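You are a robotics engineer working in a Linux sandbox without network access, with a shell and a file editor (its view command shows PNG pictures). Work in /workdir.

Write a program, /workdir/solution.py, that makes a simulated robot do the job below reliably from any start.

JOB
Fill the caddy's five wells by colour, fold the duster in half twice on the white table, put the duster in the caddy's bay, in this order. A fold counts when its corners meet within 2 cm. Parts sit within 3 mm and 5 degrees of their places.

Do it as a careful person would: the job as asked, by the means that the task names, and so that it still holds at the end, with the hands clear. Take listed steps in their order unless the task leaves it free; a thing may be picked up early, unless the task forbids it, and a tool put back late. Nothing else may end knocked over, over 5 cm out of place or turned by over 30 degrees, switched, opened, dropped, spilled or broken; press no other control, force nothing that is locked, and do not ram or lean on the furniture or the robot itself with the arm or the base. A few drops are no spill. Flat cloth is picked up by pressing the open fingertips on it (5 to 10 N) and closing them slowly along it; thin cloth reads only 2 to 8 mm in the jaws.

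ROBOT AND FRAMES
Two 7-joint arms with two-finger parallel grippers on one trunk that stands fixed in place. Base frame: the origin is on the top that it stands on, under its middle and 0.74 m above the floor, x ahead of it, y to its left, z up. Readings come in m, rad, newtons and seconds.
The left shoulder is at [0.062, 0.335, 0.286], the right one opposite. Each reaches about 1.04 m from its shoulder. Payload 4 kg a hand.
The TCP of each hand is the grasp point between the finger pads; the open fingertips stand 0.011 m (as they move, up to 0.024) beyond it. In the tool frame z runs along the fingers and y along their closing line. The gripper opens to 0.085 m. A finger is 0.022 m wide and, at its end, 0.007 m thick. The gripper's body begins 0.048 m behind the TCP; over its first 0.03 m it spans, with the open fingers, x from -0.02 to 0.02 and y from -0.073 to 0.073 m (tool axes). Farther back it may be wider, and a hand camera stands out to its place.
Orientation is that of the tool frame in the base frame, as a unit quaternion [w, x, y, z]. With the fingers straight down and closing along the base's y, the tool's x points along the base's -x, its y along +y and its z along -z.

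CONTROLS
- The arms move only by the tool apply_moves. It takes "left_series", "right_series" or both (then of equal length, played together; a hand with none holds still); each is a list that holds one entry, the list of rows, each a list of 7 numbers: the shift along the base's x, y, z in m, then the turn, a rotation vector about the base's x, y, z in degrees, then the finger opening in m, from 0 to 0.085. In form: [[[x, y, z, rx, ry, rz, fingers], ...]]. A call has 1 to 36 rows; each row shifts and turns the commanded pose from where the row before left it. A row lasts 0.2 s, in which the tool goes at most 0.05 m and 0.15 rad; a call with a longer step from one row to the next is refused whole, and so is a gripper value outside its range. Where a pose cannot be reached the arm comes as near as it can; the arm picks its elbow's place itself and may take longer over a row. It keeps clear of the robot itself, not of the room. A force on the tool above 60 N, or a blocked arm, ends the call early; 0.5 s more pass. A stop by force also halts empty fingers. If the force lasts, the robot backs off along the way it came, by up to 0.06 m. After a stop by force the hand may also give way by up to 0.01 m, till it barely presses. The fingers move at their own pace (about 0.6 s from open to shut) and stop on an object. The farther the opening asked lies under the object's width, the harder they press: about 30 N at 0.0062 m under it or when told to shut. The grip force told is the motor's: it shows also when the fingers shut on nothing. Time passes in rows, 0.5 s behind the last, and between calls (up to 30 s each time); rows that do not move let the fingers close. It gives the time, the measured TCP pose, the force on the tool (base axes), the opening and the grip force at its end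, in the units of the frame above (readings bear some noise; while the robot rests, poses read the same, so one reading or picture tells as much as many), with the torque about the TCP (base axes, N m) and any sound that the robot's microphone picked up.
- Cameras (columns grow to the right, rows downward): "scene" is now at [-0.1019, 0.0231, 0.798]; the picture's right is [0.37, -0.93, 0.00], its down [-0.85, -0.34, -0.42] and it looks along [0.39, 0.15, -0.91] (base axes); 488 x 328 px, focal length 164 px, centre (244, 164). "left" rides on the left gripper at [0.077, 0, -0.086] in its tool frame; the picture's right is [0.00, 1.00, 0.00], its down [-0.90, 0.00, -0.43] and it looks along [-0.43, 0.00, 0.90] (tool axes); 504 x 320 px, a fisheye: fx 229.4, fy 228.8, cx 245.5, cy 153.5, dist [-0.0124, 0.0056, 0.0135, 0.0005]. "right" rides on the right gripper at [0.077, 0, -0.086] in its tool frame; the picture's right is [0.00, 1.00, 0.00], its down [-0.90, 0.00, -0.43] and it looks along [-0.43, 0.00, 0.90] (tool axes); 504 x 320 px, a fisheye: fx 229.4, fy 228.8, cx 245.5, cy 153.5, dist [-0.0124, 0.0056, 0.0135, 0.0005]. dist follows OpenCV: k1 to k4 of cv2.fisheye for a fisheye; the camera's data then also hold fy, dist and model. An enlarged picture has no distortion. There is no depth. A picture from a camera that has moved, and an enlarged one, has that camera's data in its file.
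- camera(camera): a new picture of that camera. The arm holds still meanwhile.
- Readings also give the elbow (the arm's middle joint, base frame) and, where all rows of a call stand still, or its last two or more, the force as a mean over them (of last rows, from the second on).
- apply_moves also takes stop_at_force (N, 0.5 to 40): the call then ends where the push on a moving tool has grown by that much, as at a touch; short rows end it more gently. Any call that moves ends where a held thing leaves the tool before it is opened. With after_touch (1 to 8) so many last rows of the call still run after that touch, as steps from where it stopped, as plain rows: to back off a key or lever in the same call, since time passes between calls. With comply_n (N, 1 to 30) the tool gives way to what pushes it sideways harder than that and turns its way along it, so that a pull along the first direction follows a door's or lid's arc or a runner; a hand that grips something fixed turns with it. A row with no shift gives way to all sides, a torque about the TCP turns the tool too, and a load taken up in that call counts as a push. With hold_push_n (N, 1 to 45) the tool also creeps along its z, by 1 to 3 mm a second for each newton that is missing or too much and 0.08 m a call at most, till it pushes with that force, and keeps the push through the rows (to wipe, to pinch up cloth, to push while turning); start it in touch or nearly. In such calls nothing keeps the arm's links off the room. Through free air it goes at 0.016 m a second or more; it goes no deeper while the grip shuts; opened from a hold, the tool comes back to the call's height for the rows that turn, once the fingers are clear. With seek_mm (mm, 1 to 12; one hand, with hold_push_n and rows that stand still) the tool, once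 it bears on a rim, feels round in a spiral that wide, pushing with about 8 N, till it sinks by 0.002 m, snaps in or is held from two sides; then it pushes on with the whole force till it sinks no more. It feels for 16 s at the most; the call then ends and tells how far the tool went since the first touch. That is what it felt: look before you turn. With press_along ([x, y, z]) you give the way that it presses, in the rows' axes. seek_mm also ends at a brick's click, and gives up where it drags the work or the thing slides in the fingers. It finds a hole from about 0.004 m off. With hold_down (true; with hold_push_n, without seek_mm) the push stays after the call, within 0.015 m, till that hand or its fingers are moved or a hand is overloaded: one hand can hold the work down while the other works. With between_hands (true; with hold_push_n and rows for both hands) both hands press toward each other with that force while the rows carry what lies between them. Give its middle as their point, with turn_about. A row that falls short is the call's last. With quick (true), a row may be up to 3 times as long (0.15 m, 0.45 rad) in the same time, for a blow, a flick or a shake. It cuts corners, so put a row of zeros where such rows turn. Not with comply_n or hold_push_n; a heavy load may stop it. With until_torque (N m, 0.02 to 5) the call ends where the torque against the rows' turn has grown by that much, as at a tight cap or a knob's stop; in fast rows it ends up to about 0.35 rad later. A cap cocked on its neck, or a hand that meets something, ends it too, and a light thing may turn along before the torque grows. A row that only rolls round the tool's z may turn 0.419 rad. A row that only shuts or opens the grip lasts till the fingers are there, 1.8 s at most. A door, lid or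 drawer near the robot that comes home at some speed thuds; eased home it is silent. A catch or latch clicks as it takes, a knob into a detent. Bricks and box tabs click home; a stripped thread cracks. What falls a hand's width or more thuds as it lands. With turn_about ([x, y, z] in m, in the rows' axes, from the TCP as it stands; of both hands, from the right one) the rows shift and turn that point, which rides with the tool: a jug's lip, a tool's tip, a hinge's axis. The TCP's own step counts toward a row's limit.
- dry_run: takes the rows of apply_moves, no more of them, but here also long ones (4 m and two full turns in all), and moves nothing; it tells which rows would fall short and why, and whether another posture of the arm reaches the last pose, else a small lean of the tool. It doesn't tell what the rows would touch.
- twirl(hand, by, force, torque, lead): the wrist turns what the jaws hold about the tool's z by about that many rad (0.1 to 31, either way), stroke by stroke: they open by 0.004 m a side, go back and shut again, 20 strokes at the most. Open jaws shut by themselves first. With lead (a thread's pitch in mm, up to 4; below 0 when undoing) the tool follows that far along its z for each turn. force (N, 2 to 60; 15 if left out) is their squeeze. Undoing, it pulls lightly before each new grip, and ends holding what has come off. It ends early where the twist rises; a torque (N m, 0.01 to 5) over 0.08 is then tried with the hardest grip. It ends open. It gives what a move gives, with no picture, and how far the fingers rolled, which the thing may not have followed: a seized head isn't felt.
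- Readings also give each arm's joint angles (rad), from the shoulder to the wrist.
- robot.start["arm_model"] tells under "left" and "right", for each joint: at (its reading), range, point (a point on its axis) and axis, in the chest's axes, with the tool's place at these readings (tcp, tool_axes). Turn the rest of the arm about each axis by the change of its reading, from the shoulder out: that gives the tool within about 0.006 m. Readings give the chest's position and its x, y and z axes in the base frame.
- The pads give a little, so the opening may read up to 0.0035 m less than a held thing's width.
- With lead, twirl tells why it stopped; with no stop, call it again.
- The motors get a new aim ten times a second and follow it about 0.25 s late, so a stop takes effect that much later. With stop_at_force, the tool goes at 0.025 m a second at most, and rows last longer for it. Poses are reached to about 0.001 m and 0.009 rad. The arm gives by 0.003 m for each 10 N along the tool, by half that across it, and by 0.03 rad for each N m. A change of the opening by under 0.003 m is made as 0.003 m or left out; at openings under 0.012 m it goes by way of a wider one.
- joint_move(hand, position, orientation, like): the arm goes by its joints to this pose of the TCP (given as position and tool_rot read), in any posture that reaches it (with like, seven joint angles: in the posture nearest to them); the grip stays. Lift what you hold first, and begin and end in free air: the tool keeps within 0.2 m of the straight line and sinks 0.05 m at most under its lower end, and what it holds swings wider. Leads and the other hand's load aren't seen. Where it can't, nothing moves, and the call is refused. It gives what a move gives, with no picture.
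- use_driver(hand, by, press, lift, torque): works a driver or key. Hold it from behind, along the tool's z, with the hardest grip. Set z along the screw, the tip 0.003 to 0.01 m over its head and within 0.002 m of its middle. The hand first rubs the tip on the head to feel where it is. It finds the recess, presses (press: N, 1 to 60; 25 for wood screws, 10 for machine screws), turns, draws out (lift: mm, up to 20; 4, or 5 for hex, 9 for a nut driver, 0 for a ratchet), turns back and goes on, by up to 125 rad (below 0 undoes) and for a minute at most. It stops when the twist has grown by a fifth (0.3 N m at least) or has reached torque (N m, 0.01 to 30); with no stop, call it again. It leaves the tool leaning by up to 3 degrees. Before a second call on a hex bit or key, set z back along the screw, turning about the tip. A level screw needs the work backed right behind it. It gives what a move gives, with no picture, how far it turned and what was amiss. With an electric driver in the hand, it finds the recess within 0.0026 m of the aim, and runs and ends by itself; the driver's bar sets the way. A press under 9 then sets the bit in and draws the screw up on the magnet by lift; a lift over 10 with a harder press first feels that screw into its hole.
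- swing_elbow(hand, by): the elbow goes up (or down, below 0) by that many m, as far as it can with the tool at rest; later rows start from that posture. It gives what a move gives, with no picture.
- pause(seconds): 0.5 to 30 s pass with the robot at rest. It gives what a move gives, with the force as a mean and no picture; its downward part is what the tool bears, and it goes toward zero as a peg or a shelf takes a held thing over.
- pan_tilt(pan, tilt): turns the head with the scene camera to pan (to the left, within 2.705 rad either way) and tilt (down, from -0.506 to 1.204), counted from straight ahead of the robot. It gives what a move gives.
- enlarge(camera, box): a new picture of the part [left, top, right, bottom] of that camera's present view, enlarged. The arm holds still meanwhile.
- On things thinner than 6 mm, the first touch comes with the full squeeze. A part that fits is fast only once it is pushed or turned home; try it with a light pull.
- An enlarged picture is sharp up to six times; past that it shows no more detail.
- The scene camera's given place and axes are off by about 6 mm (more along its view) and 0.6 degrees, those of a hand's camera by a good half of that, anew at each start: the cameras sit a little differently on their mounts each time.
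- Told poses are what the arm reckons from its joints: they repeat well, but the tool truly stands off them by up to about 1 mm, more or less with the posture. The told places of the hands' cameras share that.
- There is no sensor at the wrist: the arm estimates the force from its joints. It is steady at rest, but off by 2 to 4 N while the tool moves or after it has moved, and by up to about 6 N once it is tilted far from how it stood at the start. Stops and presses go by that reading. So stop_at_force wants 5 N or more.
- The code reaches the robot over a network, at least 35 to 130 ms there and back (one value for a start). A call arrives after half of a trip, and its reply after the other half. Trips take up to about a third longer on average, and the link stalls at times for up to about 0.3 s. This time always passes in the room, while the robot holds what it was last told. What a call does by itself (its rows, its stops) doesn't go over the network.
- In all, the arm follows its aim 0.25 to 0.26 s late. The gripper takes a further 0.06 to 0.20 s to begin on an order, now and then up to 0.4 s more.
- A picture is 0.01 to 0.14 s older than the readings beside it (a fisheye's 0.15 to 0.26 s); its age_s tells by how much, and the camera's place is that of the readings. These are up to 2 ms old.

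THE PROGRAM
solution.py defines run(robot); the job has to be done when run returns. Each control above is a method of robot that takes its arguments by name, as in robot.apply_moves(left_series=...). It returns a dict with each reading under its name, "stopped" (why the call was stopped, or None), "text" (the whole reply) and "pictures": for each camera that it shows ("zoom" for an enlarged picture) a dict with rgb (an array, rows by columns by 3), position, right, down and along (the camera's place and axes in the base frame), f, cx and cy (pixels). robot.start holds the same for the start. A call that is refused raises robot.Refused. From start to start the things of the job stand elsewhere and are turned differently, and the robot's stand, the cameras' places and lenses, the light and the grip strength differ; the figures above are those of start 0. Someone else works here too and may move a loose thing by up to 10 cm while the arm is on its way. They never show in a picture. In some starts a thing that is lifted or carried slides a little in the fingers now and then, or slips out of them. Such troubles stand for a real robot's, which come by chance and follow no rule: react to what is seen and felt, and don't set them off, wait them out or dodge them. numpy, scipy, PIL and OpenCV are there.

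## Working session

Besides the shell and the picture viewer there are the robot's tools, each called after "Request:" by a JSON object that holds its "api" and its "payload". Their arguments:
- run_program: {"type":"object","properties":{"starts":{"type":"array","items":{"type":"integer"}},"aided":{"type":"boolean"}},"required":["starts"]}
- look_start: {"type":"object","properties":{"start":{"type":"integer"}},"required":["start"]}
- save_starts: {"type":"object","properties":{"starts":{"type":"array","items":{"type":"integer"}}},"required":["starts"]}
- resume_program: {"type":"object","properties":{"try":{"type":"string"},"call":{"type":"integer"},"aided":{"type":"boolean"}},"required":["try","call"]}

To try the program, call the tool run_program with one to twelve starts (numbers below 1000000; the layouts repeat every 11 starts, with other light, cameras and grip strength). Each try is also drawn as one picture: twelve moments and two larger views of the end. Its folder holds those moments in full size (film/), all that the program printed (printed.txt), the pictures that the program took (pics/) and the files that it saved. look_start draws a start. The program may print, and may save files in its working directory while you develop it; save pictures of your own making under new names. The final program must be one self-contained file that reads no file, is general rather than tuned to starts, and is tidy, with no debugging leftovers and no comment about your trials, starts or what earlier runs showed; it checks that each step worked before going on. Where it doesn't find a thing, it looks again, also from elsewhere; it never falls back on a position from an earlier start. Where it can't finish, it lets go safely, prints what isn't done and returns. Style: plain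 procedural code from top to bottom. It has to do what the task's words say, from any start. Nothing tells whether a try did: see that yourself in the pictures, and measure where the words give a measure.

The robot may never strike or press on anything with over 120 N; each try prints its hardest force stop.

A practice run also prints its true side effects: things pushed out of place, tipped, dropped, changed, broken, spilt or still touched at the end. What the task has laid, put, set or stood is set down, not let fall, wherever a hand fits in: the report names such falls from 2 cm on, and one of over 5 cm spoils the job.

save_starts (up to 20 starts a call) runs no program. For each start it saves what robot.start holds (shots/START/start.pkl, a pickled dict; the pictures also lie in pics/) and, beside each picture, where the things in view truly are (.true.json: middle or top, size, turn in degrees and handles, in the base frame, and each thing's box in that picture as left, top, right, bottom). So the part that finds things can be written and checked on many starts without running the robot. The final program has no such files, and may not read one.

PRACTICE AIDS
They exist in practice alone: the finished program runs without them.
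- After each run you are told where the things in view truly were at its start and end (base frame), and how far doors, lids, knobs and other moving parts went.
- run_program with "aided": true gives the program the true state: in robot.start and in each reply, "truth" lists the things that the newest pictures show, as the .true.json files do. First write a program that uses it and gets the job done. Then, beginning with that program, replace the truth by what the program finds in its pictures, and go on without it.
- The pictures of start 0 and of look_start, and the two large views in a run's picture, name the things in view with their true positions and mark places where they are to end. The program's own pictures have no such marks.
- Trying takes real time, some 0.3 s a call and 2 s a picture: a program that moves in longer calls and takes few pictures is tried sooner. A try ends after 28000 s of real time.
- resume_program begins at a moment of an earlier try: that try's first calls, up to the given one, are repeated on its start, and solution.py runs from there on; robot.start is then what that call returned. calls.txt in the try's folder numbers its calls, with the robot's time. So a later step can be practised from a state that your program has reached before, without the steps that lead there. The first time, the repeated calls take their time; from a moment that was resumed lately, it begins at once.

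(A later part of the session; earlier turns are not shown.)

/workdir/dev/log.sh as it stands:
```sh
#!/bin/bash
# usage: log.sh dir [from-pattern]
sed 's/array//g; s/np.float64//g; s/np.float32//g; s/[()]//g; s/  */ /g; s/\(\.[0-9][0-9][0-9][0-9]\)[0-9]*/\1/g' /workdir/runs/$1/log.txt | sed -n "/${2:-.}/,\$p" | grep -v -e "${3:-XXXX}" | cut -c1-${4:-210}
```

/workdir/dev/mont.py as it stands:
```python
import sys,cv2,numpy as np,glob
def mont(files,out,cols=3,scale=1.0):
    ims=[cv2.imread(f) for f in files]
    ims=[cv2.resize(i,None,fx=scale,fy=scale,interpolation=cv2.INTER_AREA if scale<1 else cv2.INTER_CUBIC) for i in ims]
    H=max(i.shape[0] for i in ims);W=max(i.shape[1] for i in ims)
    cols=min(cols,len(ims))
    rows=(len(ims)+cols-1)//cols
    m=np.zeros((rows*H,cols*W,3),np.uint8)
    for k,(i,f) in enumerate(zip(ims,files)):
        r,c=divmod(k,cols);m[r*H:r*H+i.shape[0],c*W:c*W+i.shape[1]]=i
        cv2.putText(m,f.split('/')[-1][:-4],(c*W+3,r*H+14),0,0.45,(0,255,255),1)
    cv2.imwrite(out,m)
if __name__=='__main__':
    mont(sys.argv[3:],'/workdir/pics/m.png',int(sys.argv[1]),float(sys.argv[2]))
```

Request:
{"api": "resume_program", "payload": {"try": "051_start4", "call": 423, "aided": true}}

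```text
start 4: the program ran to its end; ended at 788 s after 39 calls; force stops 0; side effects: none; picture: runs/066_start4/film.png
truly, at the start (base frame, m): glue stick middle [0.225, -0.04, 0.046], turned -166.0 degrees; oil bottle middle [0.364, 0.069, 0.044], turned -101.0 degrees; nozzle tube middle [0.066, -0.2, 0.031], turned 100.0 degrees; paste bottle middle [0.392, -0.232, 0.035], turned -137.0 degrees; grease pot middle [0.186, 0.043, 0.025], turned 23.0 degrees; duster middle [0.295, 0.25, 0.021], its own corners [[0.33, 0.265, 0.001], [0.254, 0.355, 0.001], [0.351, 0.279, 0.001], [0.233, 0.133, 0.001]], 24% lying open; white table top [0.14, 0.25, 0.0], turned -90.0 degrees; caddy's bay top [0.323, 0.575, 0.004], turned -90.0 degrees; care caddy middle [0.29, 0.575, 0.011], turned 90.0 degrees
truly, at the end (base frame, m): glue stick middle [0.189, 0.484, 0.05], turned -10.0 degrees; oil bottle middle [0.189, 0.527, 0.048], turned -32.0 degrees; paste bottle middle [0.188, 0.609, 0.039], turned -48.0 degrees; grease pot middle [0.188, 0.655, 0.029], turned 134.0 degrees; duster middle [0.26, 0.06, 0.01], its own corners [[0.272, 0.025, 0.009], [0.269, 0.125, 0.017], [0.33, 0.054, 0.001], [0.345, 0.096, 0.002]], 24% lying open; white table top [0.14, 0.25, 0.0], turned -90.0 degrees; caddy's bay top [0.325, 0.573, 0.004], turned -90.0 degrees; care caddy middle [0.293, 0.573, 0.011], turned 90.0 degrees
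```

```bash
cd /workdir; dev/log.sh 066_start4 . "shot" 200; python3 dev/mont.py 3 1 runs/066_start4/s0[2-8]*.png
```

```text
[423 739s] restored /workdir/runs/051_start4/at423.pkl
[423 739s] {'w': 0.06, 'rim': 0.008, 'push': 12, 'start': 0.05, 'down': 0.04, 0.0, -0.02, 0.02, -0.09, 0.07, -0.17, 0.14, 'back': -0.07, 0.11, -0.03, 0.07, 0, 0.042, 'open': 0.08, 'push2': 8}
[425 739s] TRUE 1 seen [[376, 153, 2], [379, 149, 1], [363, -164, 5], [366, -156, 7]] 0.51 dist [5, 9, 305, 309, 313, 317]
[425 739s] neat 1 [0.312 0.1511 0.3165 0.1513] 0.5077
[425 739s] [[ 0.2254 0.1576]
 [ 0.2125 -0.1541]
 [ 0.3632 -0.1647]
 [ 0.3765 0.1515]]
[426 739s] start [[376, 153, 2], [379, 149, 1], [363, -164, 5], [366, -156, 7]] dist [5, 9, 305, 309, 313, 317] 0.08 0.0804
[434 752s] pinched [[368, 126, 1], [373, 121, 1], [363, -162, 4], [365, -155, 7]] dist [7, 8, 276, 281, 283, 288] 0.0116 0.0804
[438 754s] raised [[346, 124, 8], [363, 124, 1], [363, -162, 4], [365, -155, 7]] dist [8, 18, 279, 280, 286, 287] 0.0112 0.0804
[442 763s] hang [[351, 172, 221], [313, 161, 57], [346, 45, 3], [360, 100, 3]] dist [57, 94, 132, 169, 230, 252] 0.0112 0.0804
[446 770s] half [[345, -46, 67], [293, 93, 23], [348, 44, 2], [358, 92, 2]] dist [49, 68, 77, 111, 153, 155] 0.0112 0.0804
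[447 770s] aim [-0.0254 -0.0869]
[450 774s] hover [[296, -2, 11], [293, 92, 23], [348, 44, 2], [358, 92, 2]] dist [49, 68, 70, 76, 95, 113] 0.0116 0.0804
[452 774s] aim [-0.0275 0.024 ]
[455 777s] down [[271, 16, 8], [273, 107, 20], [332, 47, 2], [347, 93, 2]] dist [48, 69, 77, 86, 92, 108] 0.0116 0.0804
[458 783s] free [[272, 25, 9], [269, 125, 17], [330, 54, 1], [345, 96, 2]] dist [45, 65, 83, 95, 100, 102] 0.08 0.0804
[462 788s] pack [[272, 25, 9], [269, 125, 17], [330, 54, 1], [345, 96, 2]] dist [45, 65, 83, 95, 100, 102] 0.08 0.0804
[462 788s] END wall 971.0884 cpu 1.3807
```

View /workdir/pics/m.png

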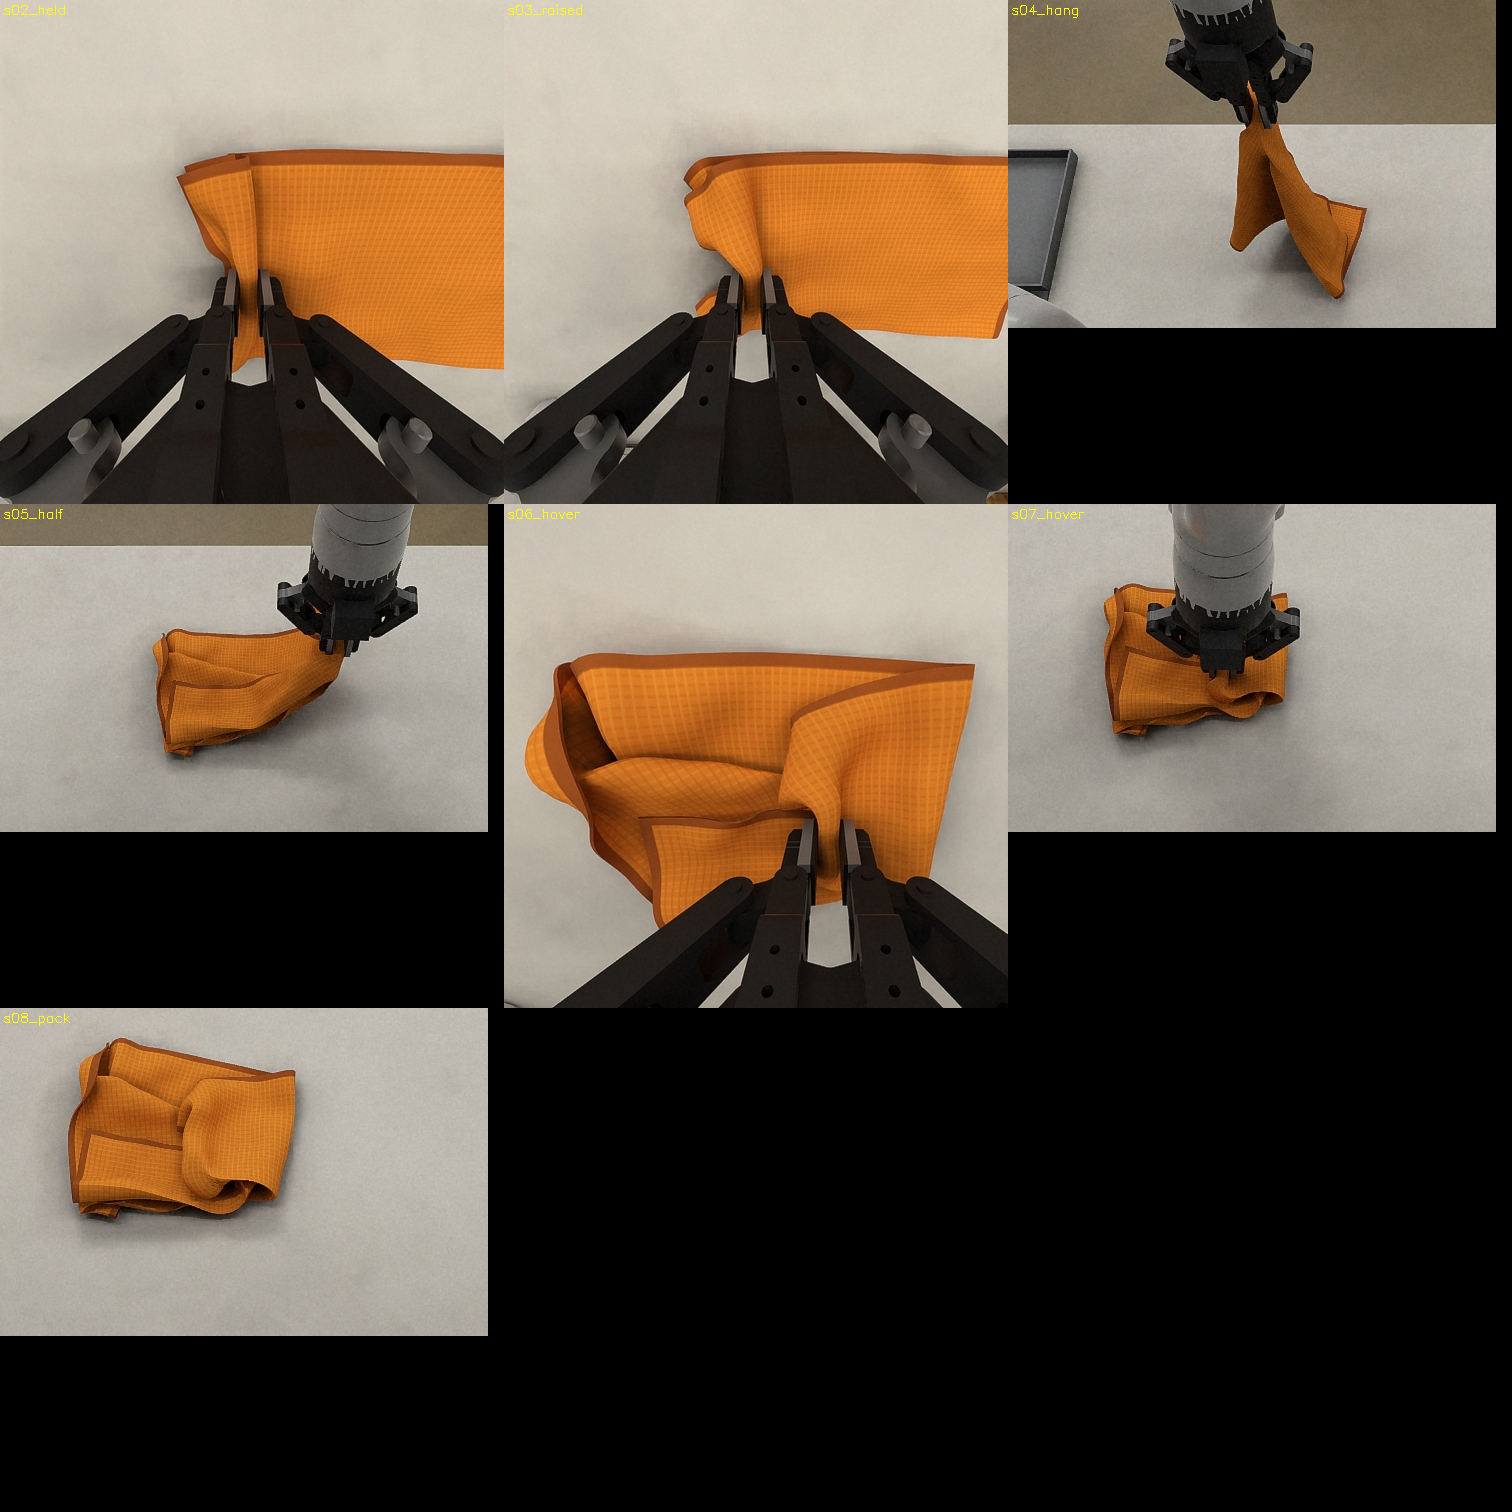

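```bash
cd /workdir; ls runs/05[2-6]_start4/*.png runs/03[345]_start4/*.png | grep -v film | tr '\n' ' '; for n in 052 053 054 055 056; do dev/log.sh ${n}_start4 . "shot\|plan\|unmoved\|neat" 170 | head -14; done; python3 dev/mont.py 4 0.85 runs/052_start4/s0[2-4]*.png runs/053_start4/s0[2-3]*.png runs/034_start4/s0[1-3]*.png  runs/035_start4/s0[1-4]*.png
```

```text
runs/033_start4/s01_a.png runs/033_start4/s02_b.png runs/033_start4/s03_a.png runs/033_start4/s04_b.png runs/033_start4/s05_a.png runs/033_start4/s06_b.png runs/033_start4/s07_a.png runs/033_start4/s08_b.png runs/033_start4/s09_a.png runs/033_start4/s10_b.png runs/034_start4/s01_a.png runs/034_start4/s02_open.png runs/034_start4/s03_b.png runs/034_start4/s04_up2.png runs/034_start4/s05_down2.png runs/034_start4/s06_flat2.png runs/035_start4/s01_open.png runs/035_start4/s02_b.png runs/035_start4/s03_level.png runs/035_start4/s04_up2.png runs/035_start4/s05_down2.png runs/035_start4/s06_flat2.png runs/052_start4/s01_seen.png runs/052_start4/s02_tent.png runs/052_start4/s03_in.png runs/052_start4/s04_shut.png runs/053_start4/s01_seen.png runs/053_start4/s02_tent.png runs/053_start4/s03_shut.png runs/053_start4/s04_pack.png runs/054_start4/s01_seen.png runs/054_start4/s02_pack.png runs/055_start4/s01_seen.png runs/055_start4/s02_pack.png runs/056_start4/s01_seen.png runs/056_start4/s02_pack.png runs/056_start4/s03_seen.png runs/056_start4/s04_bay.png [423 739s] restored /workdir/runs/051_start4/at423.pkl
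[425 739s] TRUE 1 seen [[376, 153, 2], [379, 149, 1], [363, -164, 5], [366, -156, 7]] 0.51 dist [5, 9, 305, 309, 313, 317]
[433 755s] pinched ['right', 0.0266, 0.004]
[434 755s] pinched [[361, 152, 3], [365, 148, 1], [348, -162, 4], [351, -155, 7]] 0-1 [-4, 4, 2] 3-2 [3, 7, 3] 314 0.08 0.004
[437 758s] lifted [[345, 127, 3], [349, 123, 1], [334, -143, 3], [338, -135, 7]] 0-1 [-4, 4, 2] 3-2 [4, 8, 4] 270 0.08 0.0036
[444 767s] in [[344, 125, 3], [348, 122, 1], [330, -140, 3], [333, -132, 7]] 0-1 [-4, 3, 2] 3-2 [3, 8, 4] 265 0.0552 0.0036
[448 773s] shut [[345, 122, 2], [348, 120, 1], [340, -126, 3], [342, -118, 7]] 0-1 [-3, 2, 1] 3-2 [2, 8, 4] 248 0.0052 0.0036
[452 775s] level [[358, 106, 2], [361, 104, 1], [358, -108, 4], [361, -99, 6]] 0-1 [-3, 2, 1] 3-2 [3, 9, 2] 214 0.0048 0.0036
[455 780s] hang [[381, -163, 31], [383, -164, 25], [385, -180, 27], [391, -189, 45]] 0-1 [-2, 1, 6] 3-2 [6, -9, 18] 33 0.0048 0.0036
[457 781s] lay [[380, -149, 5], [382, -151, 1], [383, -171, 2], [390, -181, 20]] 0-1 [-2, 2, 4] 3-2 [7, -10, 18] 36 0.0048 0.0036
[459 784s] lay [[382, -142, 1], [382, -152, 1], [384, -161, 2], [391, -150, 4]] 0-1 [0, 10, 0] 3-2 [7, 11, 2] 19 0.0048 0.0036
[461 785s] lay [[381, -132, 1], [380, -141, 3], [383, -149, 5], [389, -139, 10]] 0-1 [1, 9, -2] 3-2 [6, 10, 5] 17 0.0044 0.0036
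[463 787s] lay [[383, -121, 1], [383, -130, 3], [386, -134, 6], [391, -122, 11]] 0-1 [0, 9, -2] 3-2 [5, 12, 5] 14 0.0044 0.0036
[465 788s] lay [[385, -108, 1], [384, -116, 3], [388, -117, 6], [394, -103, 11]] 0-1 [1, 8, -2] 3-2 [6, 14, 5] 18 0.0048 0.0036
[423 739s] restored /workdir/runs/051_start4/at423.pkl
[425 739s] TRUE 1 seen [[376, 153, 2], [379, 149, 1], [363, -164, 5], [366, -156, 7]] 0.51 dist [5, 9, 305, 309, 313, 317]
[433 756s] pinched ['right', 0.0268, 0.0036]
[436 759s] lifted [[-4, 4, 3], [0, 0, 1], [-14, -285, 3], [-11, -277, 7]] 0-1 [-4, 4, 2] 3-2 [3, 8, 4] 289 0.08 0.0036
[447 779s] pinched ['left', 0.0273, 0.006]
[448 779s] shut [[-2, 2, 2], [0, 0, 1], [-16, -257, 3], [-11, -246, 8]] 0-1 [-2, 2, 1] 3-2 [5, 11, 5] 259 0.006 0.0036
[452 782s] level [[-2, 3, 3], [0, 0, 1], [-21, -244, 4], [-14, -229, 6]] 0-1 [-2, 3, 2] 3-2 [7, 15, 2] 247 0.0052 0.0036
[455 786s] hang [[-2, 3, 39], [0, 0, 40], [-13, -17, 18], [-2, -24, 46]] 0-1 [-2, 3, -1] 3-2 [11, -7, 28] 31 0.0052 0.0036
[459 793s] free [[-1, 3, 1], [0, 0, 3], [-15, -29, 1], [-4, -4, 9]] 0-1 [-1, 3, -2] 3-2 [11, 25, 8] 34 0.022 0.0216
[460 796s] NOTE ['right hand out of reach, approached as far as the arm can: row 4 row 4: joint 6 at its end 1 is at the shoulder; short by 0.014 m and 0.0 rad']
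[461 796s] END wall 241.6085 cpu 1.2932
[423 739s] restored /workdir/runs/051_start4/at423.pkl
[425 739s] TRUE 1 seen [[376, 153, 2], [379, 149, 1], [363, -164, 5], [366, -156, 7]] 0.51 dist [5, 9, 305, 309, 313, 317]
[433 756s] pinched ['right', 0.0273, 0.004]
[439 782s] clamp 0.004 0.0036
[444 793s] laid True [0.004, 0.004]
[457 820s] free [[-4, 4, 1], [0, 0, 4], [15, -1, 7], [28, 27, 8]] 0-1 [-4, 4, -3] 3-2 [13, 28, 1] 40 0.022 0.022
[458 820s] END wall 264.1296 cpu 1.5245
[423 739s] restored /workdir/runs/051_start4/at423.pkl
[425 739s] TRUE 1 seen [[376, 153, 2], [379, 149, 1], [363, -164, 5], [366, -156, 7]] 0.51 dist [5, 9, 305, 309, 313, 317]
[433 760s] pinched ['right', 0.0268, 0.002]
[439 773s] clamp 0.0024 0.002
[444 784s] laid True [0.002, 0.0024]
[457 810s] free [[64, -66, 1], [0, 0, 1], [-66, -113, 6], [119, -40, 5]] 0-1 [64, -66, 0] 3-2 [185, 73, -1] 198 0.022 0.022
[458 810s] END wall 110.1252 cpu 1.1986
[423 739s] restored /workdir/runs/051_start4/at423.pkl
[425 739s] TRUE 1 seen [[376, 153, 2], [379, 149, 1], [363, -164, 5], [366, -156, 7]] 0.51 dist [5, 9, 305, 309, 313, 317]
[425 739s] [[ 0.2254 0.1576]
 [ 0.2126 -0.1541]
 [ 0.3632 -0.1647]
 [ 0.3769 0.1514]]
[433 755s] pinched ['right', 0.0267, 0.004]
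[439 773s] clamp 0.0048 0.0036
[444 784s] laid True [0.0036, 0.0044]
[457 813s] free [[-2, 8, 1], [0, 0, 3], [3, -1, 6], [7, 12, 9]] 0-1 [-2, 8, -2] 3-2 [4, 13, 3] 15 0.022 0.022
[460 813s] TRUE 3 seen [[381, -72, 1], [383, -80, 3], [386, -81, 6], [390, -68, 9]] 0.27 dist [4, 8, 11, 13, 14, 15]
[468 832s] pinched ['right', 0.0276, 0.004]
[474 853s] clamp 0.004 0.0016
[487 878s] bay [[0, 7, 16], [0, 0, 22], [-4, -4, 23], [-23, 14, 13]] 0-1 [0, 7, -6] 3-2 [-19, 18, -10] 28 0.0852 0.0296
```

View /workdir/pics/m.png

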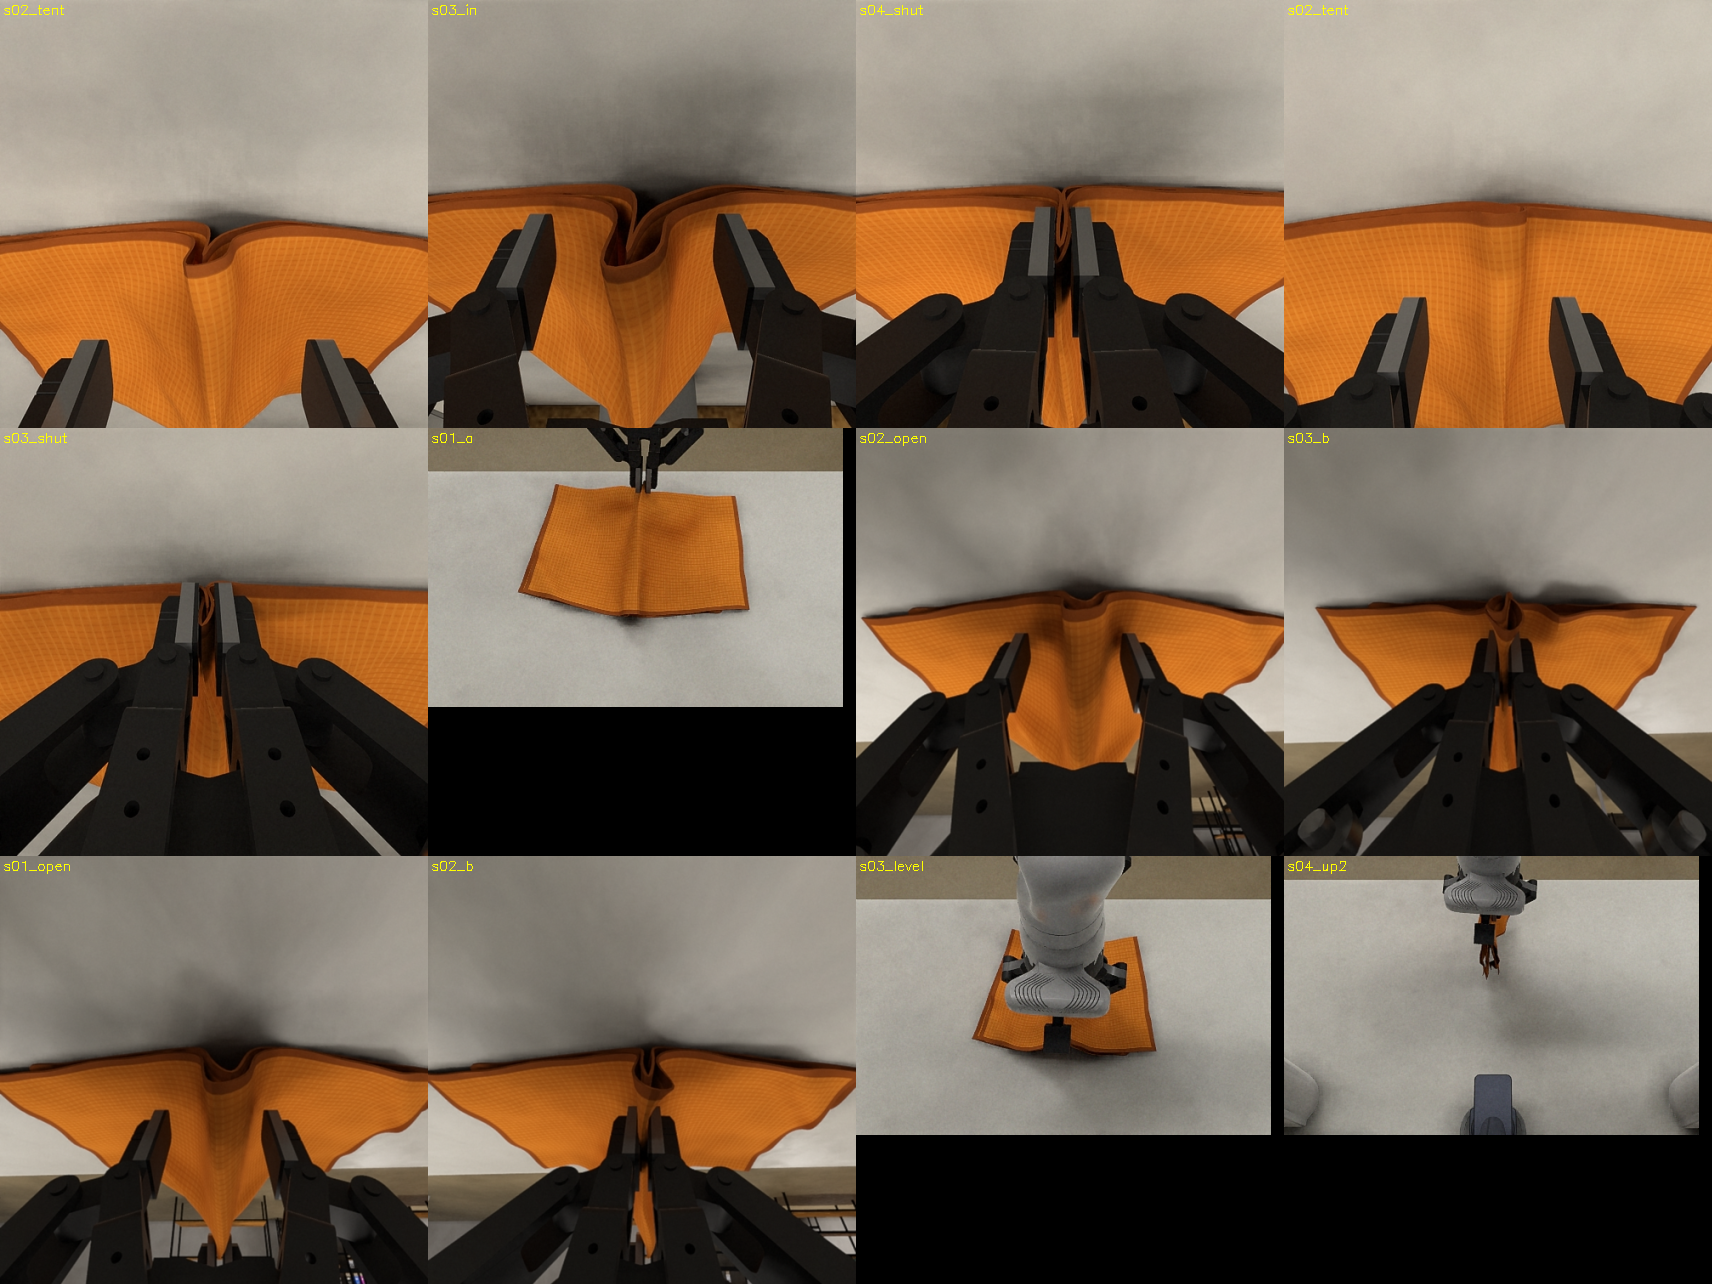

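```bash
cd /workdir; ls; wc -l src/*.py dev/*.py; cat build.sh
```

```text
__pycache__
build.sh
dev
pics
runs
shots
solution.py
src
start0
    49 src/a_head.py
   368 src/b_arm.py
   161 src/c_see.py
   101 src/d_table.py
   299 src/e_find.py
   391 src/f_wells.py
   194 src/g_duster.py
   259 src/h_cloth.py
   333 src/i_fold.py
    43 src/z_run.py
    44 dev/base.py
   170 dev/c0.py
     2 dev/c1.py
    39 dev/c2.py
    35 dev/c3.py
    25 dev/e1.py
    16 dev/e2.py
    62 dev/hook.py
    22 dev/kin.py
    26 dev/lib.py
    14 dev/mont.py
    10 dev/moves.py
    46 dev/resume.py
    17 dev/seq.py
    28 dev/t1.py
    23 dev/tc.py
    15 dev/tm.py
     9 dev/tp.py
    21 dev/tv.py
    14 dev/tw.py
  2836 total
#!/bin/bash
cd /workdir; cat src/*.py $@ dev/hook.py > solution.py; python3 -m py_compile solution.py && wc -l solution.py
```

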